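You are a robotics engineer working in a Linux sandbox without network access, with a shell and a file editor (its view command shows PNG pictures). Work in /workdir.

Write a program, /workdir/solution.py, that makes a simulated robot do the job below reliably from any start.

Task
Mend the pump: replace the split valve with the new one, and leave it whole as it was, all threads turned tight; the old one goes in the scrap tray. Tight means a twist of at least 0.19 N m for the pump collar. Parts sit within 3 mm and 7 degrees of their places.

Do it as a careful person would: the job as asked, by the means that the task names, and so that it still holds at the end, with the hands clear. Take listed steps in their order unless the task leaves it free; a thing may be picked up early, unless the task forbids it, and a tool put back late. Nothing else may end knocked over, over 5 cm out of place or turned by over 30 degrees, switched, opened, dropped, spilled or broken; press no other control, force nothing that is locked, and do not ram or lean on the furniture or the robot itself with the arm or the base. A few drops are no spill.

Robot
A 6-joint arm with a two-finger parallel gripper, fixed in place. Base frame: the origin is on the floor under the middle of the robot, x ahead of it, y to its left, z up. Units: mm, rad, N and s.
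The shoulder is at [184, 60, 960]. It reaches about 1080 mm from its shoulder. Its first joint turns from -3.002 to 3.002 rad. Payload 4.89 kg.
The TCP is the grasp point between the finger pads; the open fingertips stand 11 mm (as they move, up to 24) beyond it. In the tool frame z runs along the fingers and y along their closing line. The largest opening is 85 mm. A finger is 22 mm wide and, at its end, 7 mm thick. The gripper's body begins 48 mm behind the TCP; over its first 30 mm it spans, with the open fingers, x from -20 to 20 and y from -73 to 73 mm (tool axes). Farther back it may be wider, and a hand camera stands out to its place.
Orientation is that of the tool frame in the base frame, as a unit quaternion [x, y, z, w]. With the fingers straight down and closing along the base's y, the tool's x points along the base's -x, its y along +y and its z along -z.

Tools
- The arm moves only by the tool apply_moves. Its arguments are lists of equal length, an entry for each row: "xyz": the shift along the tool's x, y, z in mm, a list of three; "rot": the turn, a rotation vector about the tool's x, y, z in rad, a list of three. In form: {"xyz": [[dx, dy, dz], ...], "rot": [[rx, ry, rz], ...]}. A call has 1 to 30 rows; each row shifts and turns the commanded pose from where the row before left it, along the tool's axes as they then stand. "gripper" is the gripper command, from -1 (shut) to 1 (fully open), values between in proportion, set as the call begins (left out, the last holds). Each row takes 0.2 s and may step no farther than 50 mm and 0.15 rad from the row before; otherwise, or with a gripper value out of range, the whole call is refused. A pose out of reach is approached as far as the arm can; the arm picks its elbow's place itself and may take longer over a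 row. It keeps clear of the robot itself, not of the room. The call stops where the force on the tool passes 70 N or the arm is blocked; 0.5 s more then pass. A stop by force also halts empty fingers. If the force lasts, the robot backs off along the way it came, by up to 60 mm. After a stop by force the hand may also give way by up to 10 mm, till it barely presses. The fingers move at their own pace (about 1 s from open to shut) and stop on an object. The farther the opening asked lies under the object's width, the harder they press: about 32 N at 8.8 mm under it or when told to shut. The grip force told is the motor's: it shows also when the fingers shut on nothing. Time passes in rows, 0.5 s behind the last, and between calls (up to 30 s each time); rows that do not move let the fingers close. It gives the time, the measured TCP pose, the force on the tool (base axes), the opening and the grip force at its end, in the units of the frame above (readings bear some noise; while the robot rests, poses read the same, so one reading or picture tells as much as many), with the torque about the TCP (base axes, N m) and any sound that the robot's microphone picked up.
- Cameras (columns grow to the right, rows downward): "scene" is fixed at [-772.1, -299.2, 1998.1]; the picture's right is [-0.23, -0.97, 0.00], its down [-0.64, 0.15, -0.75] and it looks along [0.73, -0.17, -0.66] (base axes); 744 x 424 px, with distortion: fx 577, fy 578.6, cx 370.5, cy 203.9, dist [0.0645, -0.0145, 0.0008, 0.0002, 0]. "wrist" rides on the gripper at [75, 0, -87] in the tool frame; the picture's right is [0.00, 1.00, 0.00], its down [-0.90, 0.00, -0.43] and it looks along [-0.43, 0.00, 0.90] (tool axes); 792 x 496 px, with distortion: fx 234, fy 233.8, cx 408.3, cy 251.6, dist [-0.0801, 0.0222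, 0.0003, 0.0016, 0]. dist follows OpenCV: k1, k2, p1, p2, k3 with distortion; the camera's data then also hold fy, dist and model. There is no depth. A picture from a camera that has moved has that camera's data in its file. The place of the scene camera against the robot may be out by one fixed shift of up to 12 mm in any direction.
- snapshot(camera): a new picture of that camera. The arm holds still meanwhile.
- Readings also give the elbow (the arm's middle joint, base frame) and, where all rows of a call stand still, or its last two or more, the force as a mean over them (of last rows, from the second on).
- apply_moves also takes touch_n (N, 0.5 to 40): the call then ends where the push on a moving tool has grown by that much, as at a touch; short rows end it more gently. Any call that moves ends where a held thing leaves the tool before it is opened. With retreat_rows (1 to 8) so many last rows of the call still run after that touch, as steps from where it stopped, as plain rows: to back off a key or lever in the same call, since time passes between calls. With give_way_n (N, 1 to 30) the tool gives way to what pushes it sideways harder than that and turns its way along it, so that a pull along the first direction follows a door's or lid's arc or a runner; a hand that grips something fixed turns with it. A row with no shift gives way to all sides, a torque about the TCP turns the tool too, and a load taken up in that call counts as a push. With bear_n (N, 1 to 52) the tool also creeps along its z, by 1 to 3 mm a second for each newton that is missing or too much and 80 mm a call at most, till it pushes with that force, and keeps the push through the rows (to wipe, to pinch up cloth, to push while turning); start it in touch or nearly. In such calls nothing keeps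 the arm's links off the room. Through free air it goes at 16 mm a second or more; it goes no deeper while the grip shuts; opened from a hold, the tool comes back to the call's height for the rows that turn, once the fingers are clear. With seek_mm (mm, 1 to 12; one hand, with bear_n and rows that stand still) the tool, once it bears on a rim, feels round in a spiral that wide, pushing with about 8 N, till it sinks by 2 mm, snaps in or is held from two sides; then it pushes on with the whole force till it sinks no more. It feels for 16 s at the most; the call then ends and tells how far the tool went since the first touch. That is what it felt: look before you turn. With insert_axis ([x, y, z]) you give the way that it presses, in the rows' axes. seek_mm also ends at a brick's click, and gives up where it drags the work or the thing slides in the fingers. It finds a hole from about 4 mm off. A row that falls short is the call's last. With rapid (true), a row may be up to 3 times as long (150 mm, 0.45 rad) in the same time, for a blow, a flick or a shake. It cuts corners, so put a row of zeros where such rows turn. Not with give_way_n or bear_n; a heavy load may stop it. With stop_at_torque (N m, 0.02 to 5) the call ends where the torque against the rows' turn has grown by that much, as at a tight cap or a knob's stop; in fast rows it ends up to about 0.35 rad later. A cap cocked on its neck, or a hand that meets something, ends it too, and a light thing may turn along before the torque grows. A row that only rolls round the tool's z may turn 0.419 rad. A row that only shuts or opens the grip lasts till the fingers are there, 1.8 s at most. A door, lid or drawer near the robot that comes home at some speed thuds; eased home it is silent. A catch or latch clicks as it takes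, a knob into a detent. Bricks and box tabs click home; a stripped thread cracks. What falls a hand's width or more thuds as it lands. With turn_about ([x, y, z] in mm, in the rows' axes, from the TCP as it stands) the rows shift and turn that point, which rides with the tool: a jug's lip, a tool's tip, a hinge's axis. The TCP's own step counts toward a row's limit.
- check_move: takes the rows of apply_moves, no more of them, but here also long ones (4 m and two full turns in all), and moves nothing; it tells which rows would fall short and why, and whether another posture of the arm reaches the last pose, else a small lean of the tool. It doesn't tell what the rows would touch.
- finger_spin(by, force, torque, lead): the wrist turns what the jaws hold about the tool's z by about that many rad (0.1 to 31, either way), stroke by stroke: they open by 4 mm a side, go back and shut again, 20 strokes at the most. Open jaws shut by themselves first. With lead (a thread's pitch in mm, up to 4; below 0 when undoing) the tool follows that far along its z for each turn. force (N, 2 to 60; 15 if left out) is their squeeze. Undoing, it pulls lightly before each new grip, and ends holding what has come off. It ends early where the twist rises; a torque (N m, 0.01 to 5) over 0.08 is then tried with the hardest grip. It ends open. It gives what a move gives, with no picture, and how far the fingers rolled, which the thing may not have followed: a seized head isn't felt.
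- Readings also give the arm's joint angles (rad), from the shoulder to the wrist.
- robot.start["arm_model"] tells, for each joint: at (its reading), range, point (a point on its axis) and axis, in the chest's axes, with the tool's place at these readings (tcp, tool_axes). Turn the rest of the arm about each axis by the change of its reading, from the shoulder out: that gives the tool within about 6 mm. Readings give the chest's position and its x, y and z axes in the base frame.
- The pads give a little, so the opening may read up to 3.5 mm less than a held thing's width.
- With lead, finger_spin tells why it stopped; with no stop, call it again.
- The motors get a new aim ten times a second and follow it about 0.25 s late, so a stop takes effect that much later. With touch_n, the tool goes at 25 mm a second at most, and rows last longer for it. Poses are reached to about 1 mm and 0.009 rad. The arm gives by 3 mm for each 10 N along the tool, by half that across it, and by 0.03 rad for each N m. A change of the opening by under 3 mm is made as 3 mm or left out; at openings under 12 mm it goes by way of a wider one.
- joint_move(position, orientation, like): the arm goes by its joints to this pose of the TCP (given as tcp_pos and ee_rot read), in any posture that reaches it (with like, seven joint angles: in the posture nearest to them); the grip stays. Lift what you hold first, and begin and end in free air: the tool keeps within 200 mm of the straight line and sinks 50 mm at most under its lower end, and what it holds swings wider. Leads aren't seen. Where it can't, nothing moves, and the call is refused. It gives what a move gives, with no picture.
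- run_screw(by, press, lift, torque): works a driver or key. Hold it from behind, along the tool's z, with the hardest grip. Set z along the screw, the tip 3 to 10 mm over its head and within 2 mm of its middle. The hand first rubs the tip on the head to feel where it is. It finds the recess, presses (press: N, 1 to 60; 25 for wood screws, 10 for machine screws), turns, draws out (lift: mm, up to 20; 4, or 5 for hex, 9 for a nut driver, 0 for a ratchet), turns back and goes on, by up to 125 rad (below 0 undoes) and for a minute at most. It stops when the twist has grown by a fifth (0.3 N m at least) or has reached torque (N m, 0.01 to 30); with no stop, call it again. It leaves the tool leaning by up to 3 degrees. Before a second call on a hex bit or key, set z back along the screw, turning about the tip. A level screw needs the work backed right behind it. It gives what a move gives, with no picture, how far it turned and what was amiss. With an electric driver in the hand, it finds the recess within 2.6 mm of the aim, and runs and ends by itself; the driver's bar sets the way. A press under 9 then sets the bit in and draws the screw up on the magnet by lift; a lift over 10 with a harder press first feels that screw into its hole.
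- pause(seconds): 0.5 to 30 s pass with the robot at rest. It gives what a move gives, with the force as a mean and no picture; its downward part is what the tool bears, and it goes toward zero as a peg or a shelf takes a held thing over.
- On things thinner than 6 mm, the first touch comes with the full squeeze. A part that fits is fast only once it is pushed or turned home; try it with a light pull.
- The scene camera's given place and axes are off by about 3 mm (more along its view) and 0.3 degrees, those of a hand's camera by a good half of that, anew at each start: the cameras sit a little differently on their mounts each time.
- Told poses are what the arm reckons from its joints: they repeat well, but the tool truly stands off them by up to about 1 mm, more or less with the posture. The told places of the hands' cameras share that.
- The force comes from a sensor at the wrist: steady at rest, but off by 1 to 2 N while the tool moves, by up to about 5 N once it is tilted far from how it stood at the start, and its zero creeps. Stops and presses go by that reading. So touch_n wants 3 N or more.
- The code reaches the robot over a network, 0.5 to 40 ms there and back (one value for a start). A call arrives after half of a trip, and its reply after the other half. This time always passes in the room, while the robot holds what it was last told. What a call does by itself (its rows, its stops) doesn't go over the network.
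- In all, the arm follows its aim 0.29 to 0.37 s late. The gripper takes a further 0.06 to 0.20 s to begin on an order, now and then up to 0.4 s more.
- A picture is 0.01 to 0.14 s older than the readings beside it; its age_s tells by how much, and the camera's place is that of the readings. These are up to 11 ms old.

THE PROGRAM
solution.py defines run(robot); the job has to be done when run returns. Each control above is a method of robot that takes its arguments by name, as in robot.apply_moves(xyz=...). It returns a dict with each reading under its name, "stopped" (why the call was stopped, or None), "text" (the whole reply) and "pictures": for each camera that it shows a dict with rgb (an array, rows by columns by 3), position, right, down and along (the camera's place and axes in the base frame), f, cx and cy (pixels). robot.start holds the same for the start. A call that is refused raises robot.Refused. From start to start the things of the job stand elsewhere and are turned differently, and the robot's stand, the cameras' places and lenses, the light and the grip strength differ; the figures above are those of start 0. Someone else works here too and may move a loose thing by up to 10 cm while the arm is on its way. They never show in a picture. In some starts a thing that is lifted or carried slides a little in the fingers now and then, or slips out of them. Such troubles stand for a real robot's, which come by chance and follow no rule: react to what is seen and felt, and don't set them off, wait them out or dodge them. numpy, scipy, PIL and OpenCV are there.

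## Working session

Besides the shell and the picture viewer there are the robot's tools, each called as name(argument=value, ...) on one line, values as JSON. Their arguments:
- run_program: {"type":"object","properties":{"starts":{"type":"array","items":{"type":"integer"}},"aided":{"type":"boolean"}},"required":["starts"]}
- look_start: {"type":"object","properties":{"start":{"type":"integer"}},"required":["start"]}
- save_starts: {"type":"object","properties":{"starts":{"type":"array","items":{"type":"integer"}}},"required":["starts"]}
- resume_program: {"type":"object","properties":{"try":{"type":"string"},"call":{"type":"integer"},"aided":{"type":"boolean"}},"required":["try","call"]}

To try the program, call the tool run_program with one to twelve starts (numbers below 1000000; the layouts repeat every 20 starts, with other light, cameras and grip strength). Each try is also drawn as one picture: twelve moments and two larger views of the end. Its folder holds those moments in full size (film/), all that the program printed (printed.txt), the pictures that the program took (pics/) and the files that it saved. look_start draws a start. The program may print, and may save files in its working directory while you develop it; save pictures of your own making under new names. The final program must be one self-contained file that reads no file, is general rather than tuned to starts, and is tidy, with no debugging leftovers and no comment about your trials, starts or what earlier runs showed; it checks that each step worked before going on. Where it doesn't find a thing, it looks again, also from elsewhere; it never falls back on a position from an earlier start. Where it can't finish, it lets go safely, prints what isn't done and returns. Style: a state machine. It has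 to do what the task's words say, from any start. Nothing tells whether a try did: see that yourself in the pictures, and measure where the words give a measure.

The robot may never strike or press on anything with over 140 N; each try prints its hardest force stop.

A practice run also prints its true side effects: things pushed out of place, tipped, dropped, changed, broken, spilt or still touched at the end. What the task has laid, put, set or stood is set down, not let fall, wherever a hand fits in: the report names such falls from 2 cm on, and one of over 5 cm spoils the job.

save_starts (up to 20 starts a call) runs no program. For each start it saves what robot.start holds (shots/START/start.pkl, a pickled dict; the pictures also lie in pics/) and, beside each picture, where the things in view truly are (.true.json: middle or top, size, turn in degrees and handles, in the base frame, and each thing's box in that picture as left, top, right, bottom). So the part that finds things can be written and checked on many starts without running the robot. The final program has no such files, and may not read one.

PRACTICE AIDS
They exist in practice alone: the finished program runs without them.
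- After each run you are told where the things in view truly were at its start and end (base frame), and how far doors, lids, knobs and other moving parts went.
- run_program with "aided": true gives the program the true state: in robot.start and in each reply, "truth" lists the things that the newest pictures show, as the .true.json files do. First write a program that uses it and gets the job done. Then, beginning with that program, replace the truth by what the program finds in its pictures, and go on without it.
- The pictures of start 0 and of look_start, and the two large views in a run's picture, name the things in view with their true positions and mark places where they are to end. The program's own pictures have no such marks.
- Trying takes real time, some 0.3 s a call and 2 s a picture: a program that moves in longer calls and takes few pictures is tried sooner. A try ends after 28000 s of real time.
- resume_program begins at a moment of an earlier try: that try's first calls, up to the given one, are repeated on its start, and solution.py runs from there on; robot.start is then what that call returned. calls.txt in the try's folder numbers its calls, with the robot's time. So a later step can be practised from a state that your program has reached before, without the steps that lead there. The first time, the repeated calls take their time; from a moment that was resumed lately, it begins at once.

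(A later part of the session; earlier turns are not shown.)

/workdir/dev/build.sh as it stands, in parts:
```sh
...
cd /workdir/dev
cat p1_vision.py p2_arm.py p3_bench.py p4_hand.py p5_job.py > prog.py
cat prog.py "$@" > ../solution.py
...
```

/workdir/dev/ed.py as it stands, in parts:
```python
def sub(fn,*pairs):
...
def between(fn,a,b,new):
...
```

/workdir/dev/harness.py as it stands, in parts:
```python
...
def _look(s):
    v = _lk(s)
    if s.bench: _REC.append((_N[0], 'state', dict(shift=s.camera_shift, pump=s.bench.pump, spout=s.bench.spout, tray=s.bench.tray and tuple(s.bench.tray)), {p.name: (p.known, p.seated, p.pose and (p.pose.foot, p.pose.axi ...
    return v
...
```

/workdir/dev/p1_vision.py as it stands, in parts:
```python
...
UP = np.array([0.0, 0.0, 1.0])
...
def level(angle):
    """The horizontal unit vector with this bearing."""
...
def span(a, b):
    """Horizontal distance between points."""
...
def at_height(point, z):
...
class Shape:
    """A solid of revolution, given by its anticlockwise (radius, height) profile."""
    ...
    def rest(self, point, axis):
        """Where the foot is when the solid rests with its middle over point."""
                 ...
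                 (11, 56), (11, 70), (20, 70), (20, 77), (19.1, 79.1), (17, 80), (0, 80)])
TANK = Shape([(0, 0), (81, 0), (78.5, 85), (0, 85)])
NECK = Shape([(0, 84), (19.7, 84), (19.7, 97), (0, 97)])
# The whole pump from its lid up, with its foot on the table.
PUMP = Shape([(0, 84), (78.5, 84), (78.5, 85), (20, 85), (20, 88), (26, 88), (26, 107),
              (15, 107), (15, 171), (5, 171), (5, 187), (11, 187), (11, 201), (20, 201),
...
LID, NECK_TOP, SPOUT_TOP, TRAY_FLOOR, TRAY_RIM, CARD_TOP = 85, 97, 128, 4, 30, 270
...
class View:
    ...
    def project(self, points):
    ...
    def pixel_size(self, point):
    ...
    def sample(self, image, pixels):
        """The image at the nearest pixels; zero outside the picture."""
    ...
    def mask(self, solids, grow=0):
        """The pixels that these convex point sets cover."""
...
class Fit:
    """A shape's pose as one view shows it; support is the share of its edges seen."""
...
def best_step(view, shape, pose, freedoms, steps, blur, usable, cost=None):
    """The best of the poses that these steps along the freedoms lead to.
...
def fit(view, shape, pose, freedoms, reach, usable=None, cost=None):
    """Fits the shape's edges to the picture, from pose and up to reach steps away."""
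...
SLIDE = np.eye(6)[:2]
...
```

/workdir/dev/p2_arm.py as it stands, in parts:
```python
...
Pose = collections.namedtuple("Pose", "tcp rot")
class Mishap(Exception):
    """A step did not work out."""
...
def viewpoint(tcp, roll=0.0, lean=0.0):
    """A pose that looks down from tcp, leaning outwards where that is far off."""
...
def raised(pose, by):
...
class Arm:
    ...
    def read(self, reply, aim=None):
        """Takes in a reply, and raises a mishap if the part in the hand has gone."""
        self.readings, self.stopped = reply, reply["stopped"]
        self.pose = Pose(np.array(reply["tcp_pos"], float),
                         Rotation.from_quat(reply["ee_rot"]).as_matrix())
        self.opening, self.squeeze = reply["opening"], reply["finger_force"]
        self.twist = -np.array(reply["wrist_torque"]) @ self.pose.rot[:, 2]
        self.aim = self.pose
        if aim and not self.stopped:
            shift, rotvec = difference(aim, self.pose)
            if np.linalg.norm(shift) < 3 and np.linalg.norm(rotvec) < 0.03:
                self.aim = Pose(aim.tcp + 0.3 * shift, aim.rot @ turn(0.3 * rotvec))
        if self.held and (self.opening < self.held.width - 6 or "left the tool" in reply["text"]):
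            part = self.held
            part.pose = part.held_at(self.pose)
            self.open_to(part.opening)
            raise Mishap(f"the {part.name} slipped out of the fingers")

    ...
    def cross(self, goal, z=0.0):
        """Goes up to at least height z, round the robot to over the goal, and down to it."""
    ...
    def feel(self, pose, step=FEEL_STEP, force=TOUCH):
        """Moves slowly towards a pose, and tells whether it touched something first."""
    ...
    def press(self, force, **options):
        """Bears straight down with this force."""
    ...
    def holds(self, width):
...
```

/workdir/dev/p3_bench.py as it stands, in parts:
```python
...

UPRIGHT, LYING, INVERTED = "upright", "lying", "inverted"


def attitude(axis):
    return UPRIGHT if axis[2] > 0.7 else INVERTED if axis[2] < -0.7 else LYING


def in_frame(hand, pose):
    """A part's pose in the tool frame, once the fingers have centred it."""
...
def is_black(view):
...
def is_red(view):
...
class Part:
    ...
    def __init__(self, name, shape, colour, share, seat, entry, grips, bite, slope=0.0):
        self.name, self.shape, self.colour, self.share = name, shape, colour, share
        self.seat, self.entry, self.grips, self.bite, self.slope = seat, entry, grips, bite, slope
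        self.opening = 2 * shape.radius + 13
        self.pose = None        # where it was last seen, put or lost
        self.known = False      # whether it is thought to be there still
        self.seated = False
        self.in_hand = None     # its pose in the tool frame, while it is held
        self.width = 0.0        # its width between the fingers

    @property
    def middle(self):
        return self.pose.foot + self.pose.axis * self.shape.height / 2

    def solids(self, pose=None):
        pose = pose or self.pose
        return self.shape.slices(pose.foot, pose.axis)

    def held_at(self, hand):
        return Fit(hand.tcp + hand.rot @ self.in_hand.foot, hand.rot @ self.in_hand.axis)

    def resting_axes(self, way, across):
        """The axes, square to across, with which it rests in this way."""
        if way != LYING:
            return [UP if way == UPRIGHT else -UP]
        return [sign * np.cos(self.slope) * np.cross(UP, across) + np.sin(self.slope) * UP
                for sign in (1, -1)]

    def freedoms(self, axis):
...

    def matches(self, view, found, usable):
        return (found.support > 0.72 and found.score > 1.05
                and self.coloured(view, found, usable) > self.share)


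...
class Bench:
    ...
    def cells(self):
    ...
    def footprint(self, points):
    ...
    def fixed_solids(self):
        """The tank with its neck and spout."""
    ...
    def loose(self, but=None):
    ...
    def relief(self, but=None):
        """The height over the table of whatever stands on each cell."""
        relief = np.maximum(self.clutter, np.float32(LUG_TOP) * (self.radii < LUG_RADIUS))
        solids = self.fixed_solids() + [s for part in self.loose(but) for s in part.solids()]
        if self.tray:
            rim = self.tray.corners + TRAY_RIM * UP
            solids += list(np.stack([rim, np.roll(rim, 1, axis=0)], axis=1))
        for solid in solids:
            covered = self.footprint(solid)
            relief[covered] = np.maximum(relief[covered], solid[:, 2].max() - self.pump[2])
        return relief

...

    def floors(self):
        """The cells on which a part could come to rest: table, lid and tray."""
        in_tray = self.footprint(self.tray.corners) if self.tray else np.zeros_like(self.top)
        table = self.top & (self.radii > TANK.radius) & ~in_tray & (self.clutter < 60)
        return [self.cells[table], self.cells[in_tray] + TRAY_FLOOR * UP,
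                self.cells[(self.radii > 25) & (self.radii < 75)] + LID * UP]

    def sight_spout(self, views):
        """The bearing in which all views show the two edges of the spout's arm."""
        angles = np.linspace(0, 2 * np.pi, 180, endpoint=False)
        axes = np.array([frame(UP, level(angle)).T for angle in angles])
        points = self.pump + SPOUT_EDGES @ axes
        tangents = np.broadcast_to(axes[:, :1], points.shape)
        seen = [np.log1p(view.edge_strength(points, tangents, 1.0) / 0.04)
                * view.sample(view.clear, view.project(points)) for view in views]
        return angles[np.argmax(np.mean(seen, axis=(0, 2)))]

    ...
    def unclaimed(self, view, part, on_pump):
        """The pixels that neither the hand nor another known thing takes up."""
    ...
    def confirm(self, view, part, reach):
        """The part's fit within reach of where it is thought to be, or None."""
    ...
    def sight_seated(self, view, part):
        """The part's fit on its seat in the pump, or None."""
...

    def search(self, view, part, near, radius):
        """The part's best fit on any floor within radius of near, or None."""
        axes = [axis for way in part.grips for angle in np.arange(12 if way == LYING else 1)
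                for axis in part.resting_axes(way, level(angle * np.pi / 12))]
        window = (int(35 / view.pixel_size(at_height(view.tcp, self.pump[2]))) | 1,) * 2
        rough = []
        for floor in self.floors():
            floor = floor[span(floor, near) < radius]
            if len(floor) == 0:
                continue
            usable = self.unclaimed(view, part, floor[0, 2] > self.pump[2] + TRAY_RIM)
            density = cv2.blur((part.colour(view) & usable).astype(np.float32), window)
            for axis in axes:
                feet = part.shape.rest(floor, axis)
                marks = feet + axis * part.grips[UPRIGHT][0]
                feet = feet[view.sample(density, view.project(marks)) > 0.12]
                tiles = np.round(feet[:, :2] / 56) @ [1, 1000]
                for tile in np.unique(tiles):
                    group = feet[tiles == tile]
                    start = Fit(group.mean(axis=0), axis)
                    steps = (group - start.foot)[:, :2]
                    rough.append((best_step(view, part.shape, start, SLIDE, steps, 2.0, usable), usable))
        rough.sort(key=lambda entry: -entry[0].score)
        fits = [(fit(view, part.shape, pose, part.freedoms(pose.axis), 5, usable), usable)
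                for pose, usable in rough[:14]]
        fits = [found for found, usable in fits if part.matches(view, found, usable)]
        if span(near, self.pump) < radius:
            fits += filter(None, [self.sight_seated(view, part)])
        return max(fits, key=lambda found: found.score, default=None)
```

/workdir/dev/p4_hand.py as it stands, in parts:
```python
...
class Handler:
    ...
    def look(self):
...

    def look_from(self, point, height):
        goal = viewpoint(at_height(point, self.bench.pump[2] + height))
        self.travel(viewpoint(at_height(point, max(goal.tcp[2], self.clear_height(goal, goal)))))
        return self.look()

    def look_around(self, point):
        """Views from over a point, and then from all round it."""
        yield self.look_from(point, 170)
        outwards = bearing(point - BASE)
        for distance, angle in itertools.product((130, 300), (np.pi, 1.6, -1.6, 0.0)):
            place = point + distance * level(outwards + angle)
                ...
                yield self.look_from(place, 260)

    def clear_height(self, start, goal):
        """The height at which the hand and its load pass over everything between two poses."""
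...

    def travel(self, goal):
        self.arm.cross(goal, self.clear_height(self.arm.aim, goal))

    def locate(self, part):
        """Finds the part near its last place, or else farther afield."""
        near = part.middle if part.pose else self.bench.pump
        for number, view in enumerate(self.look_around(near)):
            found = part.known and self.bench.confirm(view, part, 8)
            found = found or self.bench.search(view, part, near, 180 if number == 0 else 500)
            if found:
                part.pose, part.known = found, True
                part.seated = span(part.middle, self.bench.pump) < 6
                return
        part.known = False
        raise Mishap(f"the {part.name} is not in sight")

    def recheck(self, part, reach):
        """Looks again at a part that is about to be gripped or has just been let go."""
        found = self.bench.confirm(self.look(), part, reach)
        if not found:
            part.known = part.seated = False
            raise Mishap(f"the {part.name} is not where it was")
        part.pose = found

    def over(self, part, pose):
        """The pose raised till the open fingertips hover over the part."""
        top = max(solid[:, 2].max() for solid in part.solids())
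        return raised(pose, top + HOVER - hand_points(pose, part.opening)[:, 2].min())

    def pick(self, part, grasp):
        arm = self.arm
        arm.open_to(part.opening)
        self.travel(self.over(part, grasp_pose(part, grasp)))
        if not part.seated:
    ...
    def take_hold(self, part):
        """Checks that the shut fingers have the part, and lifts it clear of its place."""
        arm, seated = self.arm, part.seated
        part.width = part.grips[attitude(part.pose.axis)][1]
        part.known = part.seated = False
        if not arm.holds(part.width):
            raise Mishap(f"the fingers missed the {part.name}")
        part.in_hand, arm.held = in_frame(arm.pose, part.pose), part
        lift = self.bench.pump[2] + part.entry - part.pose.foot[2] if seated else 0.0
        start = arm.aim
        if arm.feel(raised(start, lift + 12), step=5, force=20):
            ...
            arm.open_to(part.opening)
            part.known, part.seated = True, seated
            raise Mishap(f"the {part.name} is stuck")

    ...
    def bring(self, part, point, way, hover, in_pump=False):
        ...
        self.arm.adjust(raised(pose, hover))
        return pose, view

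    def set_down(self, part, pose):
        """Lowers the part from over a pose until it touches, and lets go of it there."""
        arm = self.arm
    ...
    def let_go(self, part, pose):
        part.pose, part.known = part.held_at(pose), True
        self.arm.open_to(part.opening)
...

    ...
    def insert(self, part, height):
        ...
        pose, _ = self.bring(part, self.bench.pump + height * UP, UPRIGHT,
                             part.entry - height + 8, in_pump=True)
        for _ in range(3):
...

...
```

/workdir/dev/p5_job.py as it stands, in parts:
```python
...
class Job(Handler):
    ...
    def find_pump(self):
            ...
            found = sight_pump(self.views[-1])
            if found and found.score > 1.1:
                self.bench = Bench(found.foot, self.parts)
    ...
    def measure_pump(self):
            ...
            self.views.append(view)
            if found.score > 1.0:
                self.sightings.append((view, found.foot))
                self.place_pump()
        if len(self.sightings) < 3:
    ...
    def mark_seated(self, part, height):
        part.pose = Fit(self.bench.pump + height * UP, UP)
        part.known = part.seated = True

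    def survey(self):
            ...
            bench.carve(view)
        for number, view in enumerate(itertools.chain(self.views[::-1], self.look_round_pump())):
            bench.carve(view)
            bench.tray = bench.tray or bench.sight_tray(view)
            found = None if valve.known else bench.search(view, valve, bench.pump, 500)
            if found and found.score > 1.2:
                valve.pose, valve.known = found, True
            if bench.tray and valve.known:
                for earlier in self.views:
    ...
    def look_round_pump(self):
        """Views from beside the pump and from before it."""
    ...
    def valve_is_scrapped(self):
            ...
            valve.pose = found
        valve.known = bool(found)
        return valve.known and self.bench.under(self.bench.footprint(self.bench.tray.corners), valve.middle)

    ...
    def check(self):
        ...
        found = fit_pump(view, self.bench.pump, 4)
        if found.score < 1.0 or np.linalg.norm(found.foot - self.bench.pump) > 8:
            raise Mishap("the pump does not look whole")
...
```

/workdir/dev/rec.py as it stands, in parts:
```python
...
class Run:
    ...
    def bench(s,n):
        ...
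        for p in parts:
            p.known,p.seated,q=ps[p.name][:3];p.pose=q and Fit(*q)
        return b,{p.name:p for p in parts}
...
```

View /workdir/pics/b.png

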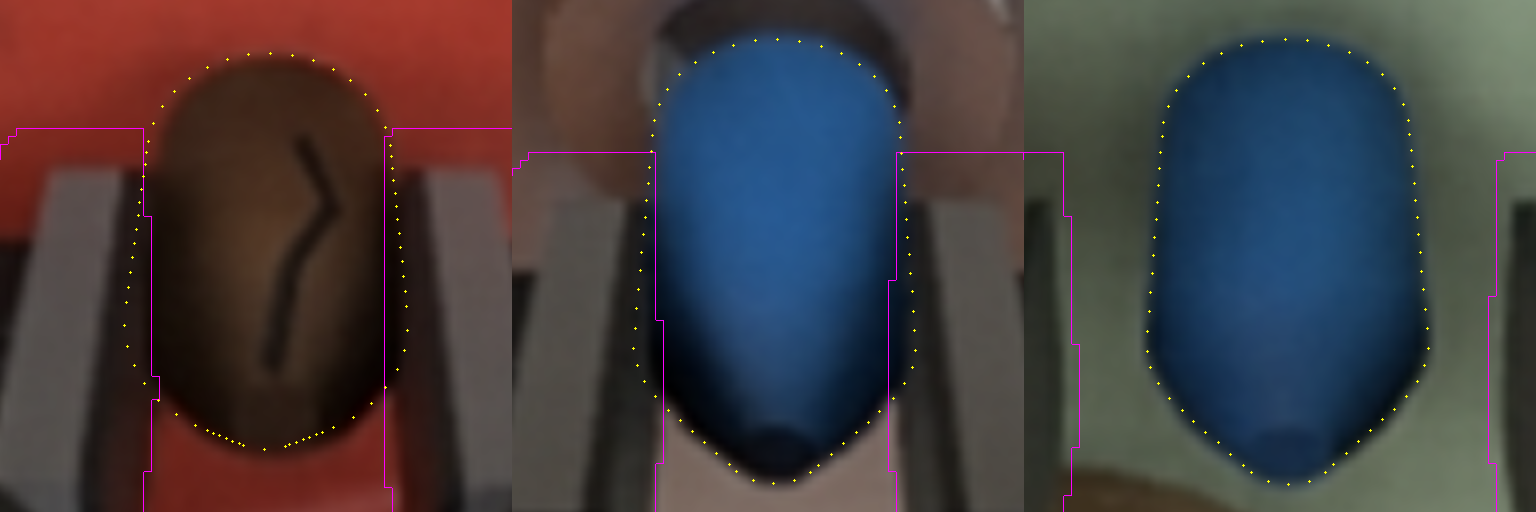

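```bash
cd /workdir/dev; python3 - <<'E'
from ed import *
sub('p1_vision.py','''TANK = Shape(''','''KNOB = Shape([(0, 201), (20, 201), (20, 208), (19.1, 210.1), (17, 211), (0, 211)])
TANK = Shape(''','''# The whole pump from its lid up, with its foot on the table.
''','''# The whole pump from its lid up.
''','''KNOB = Shape(''','''# These have their foot on the table, under the pump.
KNOB = Shape(''')
sub('p3_bench.py','''    def matches(self, view, found, usable):
        return (found.support > 0.72 and found.score > 1.05
''','''    def matches(self, view, found, usable):
        return (found.support > 0.62 and found.score > 1.0
''','''        solids = self.fixed_solids() + [s for part in self.loose(but) for s in part.solids()]
''','''        solids = self.fixed_solids() + [s for part in self.loose(but) for s in part.solids()]
        for part in self.parts:
            if part.missing:
                solids += part.solids(Fit(self.pump + part.seat * UP, UP))
''','''        self.known = False      # whether it is thought to be there still
        self.seated = False
        self.in_hand = None     # its pose in the tool frame, while it is held
''','''        self.where = Where.MISSING
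        self.in_hand = None     # its pose in the tool frame, while it is held
''','''    @property
    def middle(self):''','''    @property
    def seated(self):
        return self.where is Where.SEATED

    @property
    def known(self):
        return self.where in (Where.SEATED, Where.LOOSE)

    @property
    def middle(self):''','''def attitude(axis):''','''Where = enum.Enum("Where", "SEATED LOOSE HELD MISSING")


def attitude(axis):''')
sub('p3_bench.py',"if part.missing:","if part.where is Where.MISSING:",'''"lying", "inverted"


Where''','''"lying", "inverted"
Where''')
between('p3_bench.py','    def floors(self)','    def sight_spout','''    def floors(self, view):
        """The cells of the table, the tray and the lid, each with the pixels that look like it."""
        in_tray = self.footprint(self.tray.corners) if self.tray else np.zeros_like(self.top)
        table = self.top & (self.radii > TANK.radius) & ~in_tray & (self.clutter < CARD_TOP)
        lid = (self.radii > 25) & (self.radii < 75)
        return ((self.cells[table], view.table),
                (self.cells[in_tray] + TRAY_FLOOR * UP, is_red(view)),
                (self.cells[lid] + LID * UP, ~is_black(view)))

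''')
between('p3_bench.py','    def search(self',None,'''    def search(self, view, part, near, radius):
        """The part's fit on its seat, or else on a floor within radius of near, or None."""
        found = self.sight_seated(view, part) if span(near, self.pump) < radius else None
        for floor, backdrop in self.floors(view):
            floor = floor[span(floor, near) < radius]
            if not found and len(floor):
                found = self.scan(view, part, floor, backdrop)
        return found

    def scan(self, view, part, floor, backdrop):
        """Tries the part in every attitude wherever its colour shows over these cells."""
        shape = part.shape
        usable = self.unclaimed(view, part, floor[0, 2] > self.pump[2] + TRAY_RIM)
        window = (int(35 / view.pixel_size(at_height(view.tcp, floor[0, 2]))) | 1,) * 2
        density = cv2.blur((part.colour(view) & usable).astype(np.float32), window)
        axes = [axis for way in part.grips for angle in np.arange(12 if way == LYING else 1)
                for axis in part.resting_axes(way, level(angle * np.pi / 12))]
        rough = []
        for axis in axes:
            feet = shape.rest(floor, axis)
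            feet = feet[view.sample(density, view.project(feet + axis * part.grips[UPRIGHT][0])) > 0.1]
            tiles = np.round(feet[:, :2] / 56) @ [1, 1000]
            for group in (feet[tiles == tile] for tile in np.unique(tiles)):
                start = Fit(group.mean(axis=0), axis)
                rough.append(best_step(view, shape, start, SLIDE, (group - start.foot)[:, :2], 2.0, usable))
        rough.sort(key=lambda found: -found.score)
        fits = [fit(view, shape, pose, part.freedoms(pose.axis), 5, usable) for pose in rough[:16]]
        for found in sorted(fits, key=lambda found: -found.score * found.support):
            solids = part.solids(found)
            ring = view.mask(solids, grow=7) & ~view.mask(solids, grow=2) & usable
            if part.matches(view, found, usable) and backdrop[ring].sum() > 0.5 * ring.sum():
                return found
        return None
''')
sub('p2_arm.py','''            part.pose = part.held_at(self.pose)
''','''            part.pose, part.where = part.held_at(self.pose), Where.MISSING
''')
between('p4_hand.py','    def look_from(self','    def look_around','''    def look_from(self, point, height, roll=0.0):
        goal = viewpoint(at_height(point, self.bench.pump[2] + height), roll)
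        self.travel(viewpoint(at_height(point, max(goal.tcp[2], self.clear_height(goal, goal))), roll))
        return self.look()

''')
between('p4_hand.py','    def travel(self','    def over(self','''    def travel(self, goal):
        """Goes over everything to a pose, feeling its way down where things are near."""
        short = self.clear_height(goal, goal) - goal.tcp[2]
        self.arm.cross(raised(goal, short * (short > 2)), self.clear_height(self.arm.aim, goal))
        if short > 2 and self.arm.feel(goal, step=5, force=6):
            raise Mishap("something is in the hand's way")

    def locate(self, part):
        """Finds the part at its last place, or else farther afield and then again close up."""
        bench = self.bench
        near = part.middle if part.pose else bench.pump
        for number, view in enumerate(self.look_around(near)):
            found = part.known and bench.confirm(view, part, 8)
            if not found:
                part.where = Where.MISSING
                found = bench.search(view, part, near, 180 if number == 0 else 500)
                place = found and found.foot + found.axis * part.shape.height / 2
                found = found and bench.search(self.look_from(place, 140, 0.6), part, place, 24)
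            if found:
                part.pose = found
                part.where = Where.SEATED if span(part.middle, bench.pump) < 6 else Where.LOOSE
                return
        raise Mishap(f"the {part.name} is not in sight")

    def recheck(self, part, reach):
        """Looks again at a part that is about to be gripped or has just been let go."""
        found = self.bench.confirm(self.look(), part, reach)
        if not found:
            part.where = Where.MISSING
            raise Mishap(f"the {part.name} is not where it was")
        part.pose = found

''')
sub('p4_hand.py','''            part.known = part.seated = False
            raise Mishap(f"something''','''            part.where = Where.MISSING
            raise Mishap(f"something''','''        arm, seated = self.arm, part.seated
''','''        arm, where = self.arm, part.where
''','''        part.known = part.seated = False
        if not arm.holds(part.width):
''','''        if not arm.holds(part.width):
            part.where = Where.MISSING
''','''        part.in_hand, arm.held = in_frame(arm.pose, part.pose), part
        lift = self.bench.pump[2] + part.entry - part.pose.foot[2] if seated else 0.0
''','''        lift = self.bench.pump[2] + part.entry - part.pose.foot[2] if part.seated else 0.0
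        arm.held, part.where, part.in_hand = part, Where.HELD, in_frame(arm.pose, part.pose)
''','''            part.known, part.seated = True, seated
''','''            part.where = where
''','part.pose, part.known = part.held_at(pose), True','part.pose, part.where = part.held_at(pose), Where.LOOSE','part.entry - height + 8','part.entry - height + 12',
'''                return pose
            arm.press(8, seek_mm=4)
            pose = Pose(at_height(arm.pose.tcp, pose.tcp[2]), pose.rot)
''','''                return pose
            arm.press(8, seek_mm=4)
            pose = Pose(at_height(arm.pose.tcp, pose.tcp[2]), pose.rot)
''')
sub('p5_job.py','''        part.pose = Fit(self.bench.pump + height * UP, UP)
        part.known = part.seated = True
''','''        part.pose, part.where = Fit(self.bench.pump + height * UP, UP), Where.SEATED
''','''            found = None if valve.known else bench.search(view, valve, bench.pump, 500)
            if found and found.score > 1.2:
                valve.pose, valve.known = found, True
''','''            found = None if valve.known else bench.scan(view, valve, *bench.floors(view)[0])
            if found and found.support > 0.85:
                valve.pose, valve.where = found, Where.LOOSE
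''','''        valve.known = bool(found)
''','''        valve.where = Where.LOOSE if found else Where.MISSING
''','''            if found.score > 1.0:
                self.sightings.append((view, found.foot))
''','''            if found.support > 0.65:
                self.sightings.append((view, fit(view, KNOB, found, SLIDE, 0).foot))
''',"found and found.score > 1.1:","found and found.support > 0.7 and found.score > 1.3:","if found.score < 1.0 or","if found.support < 0.65 or","for number, view in enumerate(itertools.chain(self.views[::-1], self.look_round_pump())):","for view in itertools.chain(self.views[::-1], self.look_round_pump()):")
sub('harness.py',"(p.known, p.seated, p.pose and","(p.where.name, 0, p.pose and")
sub('rec.py',"p.known,p.seated,q=ps[p.name][:3];","w,_,q=ps[p.name][:3];p.where=Where[w] if isinstance(w,str) else Where.SEATED if _ else Where.LOOSE if w else Where.MISSING;")
E
grep -n "\.known =\|\.seated =" p?_*.py; ./build.sh harness.py
```

```text
1451 prog.py
```

run_program(starts=[0,13,3,6], aided=true)

```text
start 0: the program ran to its end; ended at 1383 s after 424 calls; force stops 0; side effects: none; picture: runs/015_start0/film.png
truly, at the start (base frame, mm): new valve middle [757.0, -648.0, 757.0], turned -104.0 degrees; pump barrel middle [520.0, -645.0, 869.0], turned 180.0 degrees; pump plunger middle [520.0, -645.0, 904.0], turned 180.0 degrees; pump collar middle [520.0, -645.0, 838.0], turned 180.0 degrees; plunger top middle [520.0, -645.0, 939.0], turned 180.0 degrees; spump scrap top [203.0, -638.0, 744.0], turned -164.0 degrees
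truly, at the end (base frame, mm): pump barrel middle [520.0, -645.0, 869.0], turned 45.0 degrees; pump plunger middle [336.0, -773.0, 773.0], turned 165.0 degrees; pump collar middle [520.0, -645.0, 838.0], turned -172.0 degrees; plunger top middle [336.0, -773.0, 808.0], turned 165.0 degrees; split valve middle [204.0, -635.0, 761.0], turned 150.0 degrees; spump scrap top [203.0, -638.0, 744.0], turned -164.0 degrees; plunger rest middle [790.0, -715.0, 754.0], turned 180.0 degrees; scrap tray middle [203.0, -638.0, 755.0], turned -164.0 degrees; sauce pump leaflet middle [827.0, -926.0, 873.0], turned -162.0 degrees
Trying to tighten the collar: the collar does not come tight.
Trying to tighten the collar: the collar does not come tight.
Trying to tighten the collar: the collar does not come tight.
Trying to tighten the collar: the collar does not come tight.
Trying to tighten the collar: the collar does not come tight.
Trying to tighten the collar: the collar does not come tight.
Trying to tighten the collar: the collar does not come tight.
Trying to tighten the collar: the collar does not come tight.
Not done: tighten the collar; put the plunger back; check the finished work.
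calls 424 clock 1382.5

start 13: the program ran to its end; ended at 453 s after 168 calls; force stops 0; side effects: none; picture: runs/015_start13/film.png
truly, at the start (base frame, mm): new valve middle [749.0, -550.0, 757.0], turned 120.0 degrees; pump barrel middle [620.0, -645.0, 869.0], turned 180.0 degrees; pump plunger middle [620.0, -645.0, 904.0], turned 180.0 degrees; pump collar middle [620.0, -645.0, 838.0], turned 180.0 degrees; plunger top middle [620.0, -645.0, 939.0], turned 180.0 degrees; spump scrap top [359.0, -739.0, 744.0], turned -172.0 degrees
truly, at the end (base frame, mm): new valve middle [749.0, -550.0, 757.0], turned 120.0 degrees; pump barrel middle [503.0, -465.0, 757.0], turned -41.0 degrees; pump plunger middle [411.0, -562.0, 773.0], turned 165.0 degrees; pump collar middle [271.0, -582.0, 749.0], turned 144.0 degrees; plunger top middle [411.0, -562.0, 808.0], turned 165.0 degrees; split valve middle [620.0, -645.0, 842.0], turned 180.0 degrees; spump scrap top [359.0, -739.0, 744.0], turned -172.0 degrees; scrap tray middle [359.0, -739.0, 755.0], turned -172.0 degrees
Trying to lift the barrel off: the barrel slipped out of the fingers.
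Trying to lift the barrel off: something is in the way of the barrel.
Trying to lift the barrel off: something is in the way of the barrel.
Trying to lift the barrel off: something is in the way of the barrel.
Trying to lift the barrel off: something is in the way of the barrel.
Trying to lift the barrel off: something is in the way of the barrel.
Trying to lift the barrel off: something is in the way of the barrel.
Trying to lift the barrel off: something is in the way of the barrel.
Not done: lift the barrel off; put the split valve in the scrap tray; fit the new valve; put the barrel back; put the collar back; tighten the collar; put the plunger back; check the finished work.
calls 168 clock 453.0

start 3: the program ran to its end; ended at 467 s after 191 calls; force stops 0; side effects: none; picture: runs/015_start3/film.png
truly, at the start (base frame, mm): pump barrel middle [647.0, -407.0, 869.0], turned -135.0 degrees; pump plunger middle [647.0, -407.0, 904.0], turned -135.0 degrees; pump collar middle [647.0, -407.0, 838.0], turned -135.0 degrees; plunger top middle [647.0, -407.0, 939.0], turned -135.0 degrees; spump scrap top [562.0, -726.0, 744.0], turned -105.0 degrees
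truly, at the end (base frame, mm): new valve middle [761.0, -377.0, 757.0], turned -8.0 degrees; pump barrel middle [390.0, -667.0, 772.0], turned -165.0 degrees; pump plunger middle [471.0, -547.0, 773.0], turned -150.0 degrees; pump collar middle [747.0, -208.0, 749.0], turned -119.0 degrees; plunger top middle [471.0, -547.0, 808.0], turned -150.0 degrees; split valve middle [559.0, -725.0, 761.0], turned -120.0 degrees; spump scrap top [562.0, -726.0, 744.0], turned -105.0 degrees; plunger rest middle [887.0, -265.0, 754.0], turned -135.0 degrees; sauce pump leaflet middle [1069.0, -387.0, 873.0], turned -116.0 degrees
Trying to fit the new valve: the new valve is not where it was.
Trying to fit the new valve: the new valve is not where it was.
Trying to fit the new valve: the new valve is not where it was.
Trying to fit the new valve: the new valve is not where it was.
Trying to fit the new valve: the new valve is not where it was.
Trying to fit the new valve: the new valve is not where it was.
Trying to fit the new valve: the new valve is not where it was.
Trying to fit the new valve: the new valve is not where it was.
Not done: fit the new valve; put the barrel back; put the collar back; tighten the collar; put the plunger back; check the finished work.
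calls 191 clock 467.2

start 6: the program ran to its end; ended at 1354 s after 421 calls; force stops 0; side effects: none; picture: runs/015_start6/film.png
truly, at the start (base frame, mm): new valve middle [549.0, 546.0, 757.0], turned -101.0 degrees; pump barrel middle [545.0, 370.0, 869.0], turned -90.0 degrees; pump plunger middle [545.0, 370.0, 904.0], turned -90.0 degrees; pump collar middle [545.0, 370.0, 838.0], turned -90.0 degrees; plunger top middle [545.0, 370.0, 939.0], turned -90.0 degrees; spump scrap top [650.0, 30.0, 744.0], turned -59.0 degrees; scrap tray middle [650.0, 30.0, 755.0], turned -59.0 degrees
truly, at the end (base frame, mm): pump barrel middle [544.0, 370.0, 869.0], turned -90.0 degrees; pump plunger middle [717.0, 231.0, 773.0], turned -105.0 degrees; pump collar middle [545.0, 370.0, 838.0], turned -83.0 degrees; plunger top middle [717.0, 231.0, 808.0], turned -105.0 degrees; split valve middle [647.0, 29.0, 761.0], turned -135.0 degrees; spump scrap top [650.0, 30.0, 744.0], turned -59.0 degrees; plunger rest middle [615.0, 640.0, 754.0], turned -90.0 degrees; scrap tray middle [650.0, 30.0, 755.0], turned -59.0 degrees
Trying to tighten the collar: the collar does not come tight.
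Trying to tighten the collar: the collar does not come tight.
Trying to tighten the collar: the collar does not come tight.
Trying to tighten the collar: the collar does not come tight.
Trying to tighten the collar: the collar does not come tight.
Trying to tighten the collar: the collar does not come tight.
Trying to tighten the collar: the collar does not come tight.
Trying to tighten the collar: the collar does not come tight.
Not done: tighten the collar; put the plunger back; check the finished work.
calls 421 clock 1353.9
```

```bash
cd /workdir/runs; sed -n '/S COLLAR_ON/,$p' 015_start6/log.txt | cut -c1-250 | sed -n '12,42p'; echo; sed -n '/barrel slipped/,$p' 015_start13/log.txt | cut -c1-200 | head -24; echo;  sed -n '/S VALVE_IN/,$p' 015_start3/log.txt | cut -c1-200 | grep -E '^[VM]' | head -8
```

```text
 133 t336 apply 1 {'gripper': -1.0} (513.5 155.8 768.1) j0.04 F(0 0 1) Tz0.00 op51.6 35.9
 134 t337 apply 4 {'touch_n': 20} (513.2 155.9 780.0) j0.04 F(0 1 -0) Tz-0.03 op51.6 35.2
 135 t339 apply 9  (513.3 155.6 941.0) j0.04 F(0 0 -0) Tz-0.01 op51.6 35.5
 136 t343 apply 14  (545.2 370.7 941.3) j-0.09 F(-0 0 0) Tz-0.02 op51.6 35.1
V grip @137 collar was (-0.2 0.0 28.1) d (-0.4 -0.0 -0.3) dtilt (0.9) prior err(0.3 -0.2 -0.3) truetilt 0 now err(0.5 -0.1 -0.0) truetilt 0
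 138 t344 apply 2  (545.6 370.6 941.6) j-0.10 F(-0 0 0) Tz-0.02 op51.6 35.6
 139 t351 apply 30 {'touch_n': 4.0} (545.0 370.2 862.5) j-0.10 F(0 1 1) Tz-0.01 op51.2 34.7 stopped in row 29: touch
 140 t352 apply 5 {'bear_n': 5} (545.0 370.2 862.4) j-0.10 F(-1 0 5) Tz0.00 op51.2 34.5
S TIGHTEN
 141 t397 finge 0 {'force': 30, 'by': 12, 'lead': 2.0, 'torque': 0.36} (544.7 369.8 860.9) j2.49 F(-0 1 -0) Tz-0.01 op64.4 0.0 fingers rolled: 12.008 strokes: 5
 142 t402 apply 22  (545.4 370.8 860.5) j0.00 F(-0 0 0) Tz0.00 op64.4 0.0
 143 t404 apply 1 {'gripper': -1.0} (545.5 370.7 860.7) j0.00 F(0 0 0) Tz0.02 op51.2 36.4
 144 t410 apply 26 {'stop_at_torque': 0.3} (545.5 370.6 860.5) j0.50 F(2 -2 0) Tz0.01 op51.2 36.6
 145 t411 apply 1 {'gripper': 0.53} (544.6 371.2 860.6) j0.50 F(-0 -0 0) Tz0.00 op65.2 0.1
V twist 0.009
 146 t452 finge 0 {'force': 30, 'by': 12, 'lead': 2.0, 'torque': 0.36} (545.5 370.6 859.4) j-0.01 F(0 0 -0) Tz-0.02 op64.8 0.2 fingers rolled: 6.789 strokes: 5 stopped: the twist at the wrist rose to the torque asked for
 147 t453 apply 3  (545.5 370.6 859.4) j-0.00 F(-0 0 0) Tz-0.02 op64.8 0.1
 148 t455 apply 1 {'gripper': -1.0} (545.5 370.6 859.5) j-0.00 F(-0 0 0) Tz-0.03 op50.4 36.1
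 149 t456 apply 26 {'stop_at_torque': 0.3} (545.5 370.6 859.5) j0.02 F(0 0 0) Tz-0.25 op50.4 36.2 stopped in row 3: the torque grew by the amount asked; the commanded pose is now the measured one
 150 t457 apply 1 {'gripper': 0.53} (545.5 370.7 859.4) j0.01 F(-0 1 0) Tz-0.02 op65.6 0.1
V twist -0.23
 151 t471 finge 0 {'force': 30, 'by': 12, 'lead': 2.0, 'torque': 0.36} (545.5 370.6 859.2) j0.04 F(0 1 0) Tz0.00 op74.8 0.1 fingers rolled: 0.0 strokes: 2 stopped: the twist at the wrist rose to the torque asked for
 152 t472 apply 1 {'gripper': 0.53} (545.5 370.6 859.2) j0.04 F(0 0 0) Tz0.00 op65.6 0.0
 153 t473 apply 3  (545.4 370.6 859.2) j-0.00 F(0 0 -0) Tz-0.03 op65.6 0.0
 154 t475 apply 1 {'gripper': -1.0} (545.4 370.6 859.3) j-0.00 F(-0 0 -0) Tz-0.04 op50.8 36.5
 155 t476 apply 26 {'stop_at_torque': 0.3} (545.6 370.7 859.3) j0.02 F(0 0 0) Tz-0.20 op50.4 35.4 stopped in row 3: the torque grew by the amount asked; the commanded pose is now the measured one
 156 t478 apply 1 {'gripper': 0.53} (545.6 370.7 859.3) j0.01 F(0 0 0) Tz-0.02 op65.6 0.1
V twist -0.17
 157 t491 finge 0 {'force': 30, 'by': 12, 'lead': 2.0, 'torque': 0.36} (545.3 370.5 859.1) j0.05 F(0 0 0) Tz-0.01 op74.8 0.0 fingers rolled: 0.0 strokes: 2 stopped: the twist at the wrist rose to the torque asked for
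 158 t492 apply 1 {'gripper': 0.53} (545.3 370.5 859.1) j0.05 F(-0 0 -0) Tz-0.01 op65.6 0.0
 159 t494 apply 3  (545.3 370.5 859.2) j0.00 F(-0 0 0) Tz-0.01 op65.6 0.1

M BARREL_OFF @56 the barrel slipped out of the fingers
 57 t216 apply 14 {'touch_n': 15} (533.2 -645.2 989.5) j0.20 F(-0 1 0) Tz-0.05 op52.0 0.0
S BARREL_OFF
 58 t217 apply 4  (533.2 -645.2 989.4) j-0.00 F(0 -0 0) Tz-0.04 op52.0 0.0
 59 t218 apply 3  (533.4 -645.5 909.9) j-0.00 F(-0 0 -0) Tz-0.01 op52.0 0.0
V search @60 barrel OK (415.4 -596.7 759.5) ax(0.87 -0.50 -0.07) sc1.39 su0.82 col0.83 err(-1.9 1.4 0.1) truetilt 94 2.2s
 61 t223 apply 8  (443.1 -612.8 909.5) j0.60 F(0 0 0) Tz-0.04 op52.0 0.0
 62 t224 apply 2  (443.1 -612.4 879.5) j0.60 F(-0 0 1) Tz-0.01 op52.0 0.1
V search @63 barrel OK (416.6 -596.8 759.5) ax(0.86 -0.50 -0.07) sc1.41 su0.83 col0.78 err(-0.7 1.3 0.1) truetilt 94 1.5s
V rearrange (Grasp(across=array([ 0.49861274,  0.86682486, -0.        ]), tilt=0.0, bite=12), 'lying') 1.5s
 64 t230 apply 12  (449.2 -616.0 880.5) j-0.67 F(0 1 2) Tz-0.04 op52.0 0.0
 65 t231 apply 3  (448.8 -615.2 824.3) j-0.67 F(0 -0 1) Tz0.01 op52.0 0.0
V confirm @66 barrel OK (416.5 -598.0 759.5) ax(0.86 -0.50 -0.07) sc1.29 su0.79 col0.72 err(-0.9 -0.0 0.1) truetilt 94 0.3s
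 67 t232 apply 2  (449.8 -617.1 824.9) j-0.67 F(0 0 1) Tz-0.02 op52.0 0.2
 68 t235 apply 13 {'touch_n': 6} (449.1 -616.8 767.9) j-0.67 F(-0 0 2) Tz0.02 op52.0 0.0
V confirm @69 barrel OK (417.3 -597.9 759.5) ax(0.86 -0.50 -0.07) sc1.43 su0.78 col0.75 err(-0.1 0.1 0.1) truetilt 94 0.3s
 70 t237 apply 2  (450.4 -617.1 768.0) j-0.67 F(-0 1 0) Tz0.01 op52.0 0.1
 71 t238 apply 1 {'gripper': -1.0} (450.4 -617.2 768.0) j-0.67 F(-1 1 0) Tz0.01 op28.9 35.1
 72 t240 apply 4 {'touch_n': 20} (450.5 -617.1 779.8) j-0.67 F(-0 -0 -1) Tz-0.03 op28.9 35.0
 73 t241 apply 2  (450.2 -617.0 793.0) j-0.67 F(0 0 -1) Tz-0.02 op28.9 34.7
 74 t245 apply 19  (498.2 -469.3 792.5) j1.33 F(-0 0 -1) Tz-0.03 op28.9 34.7
V grip @75 barrel was (38.3 0.0 8.5) d (-0.1 -0.0 -0.6) dtilt (-0.0) prior err(-0.3 0.2 0.5) truetilt 94 now err(-0.4 0.1 1.2) truetilt 94
 76 t246 apply 2  (498.2 -469.2 792.1) j1.32 F(-0 0 -1) Tz-0.01 op28.9 34.7
 77 t249 apply 17 {'touch_n': 4.0} (498.1 -469.5 767.9) j1.32 F(0 1 1) Tz-0.03 op28.9 34.6 stopped in row 12: touch

V confirm @85 new valve OK (760.0 -376.9 739.7) ax(0.00 0.00 1.00) sc2.40 su1.00 col0.77 err(-1.0 0.1 -0.3) truetilt 0 0.2s
V confirm @88 new valve OK (760.9 -377.0 739.7) ax(0.00 0.00 1.00) sc2.31 su1.00 col0.79 err(-0.1 0.0 -0.3) truetilt 0 0.1s
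V confirm @91 new valve NO (762.1 -377.2 739.7) ax(0.00 0.00 1.00) sc0.59 su0.26 col0.00 err(1.1 -0.2 -0.3) truetilt 0 0.1s
M VALVE_IN @91 the new valve is not where it was
V search @96 new valve OK (760.1 -377.0 739.7) ax(0.00 0.00 1.00) sc2.40 su1.00 col0.77 err(-0.9 -0.0 -0.3) truetilt 0 0.7s
V search @99 new valve OK (760.3 -376.9 739.7) ax(0.00 0.00 1.00) sc2.31 su1.00 col0.79 err(-0.7 0.1 -0.3) truetilt 0 0.8s
V confirm @102 new valve OK (760.9 -377.3 739.7) ax(0.00 0.00 1.00) sc2.28 su0.99 col0.79 err(-0.1 -0.3 -0.3) truetilt 0 0.1s
V confirm @105 new valve NO (762.0 -375.7 739.7) ax(0.00 0.00 1.00) sc0.54 su0.27 col0.00 err(1.0 1.3 -0.3) truetilt 0 0.1s
```

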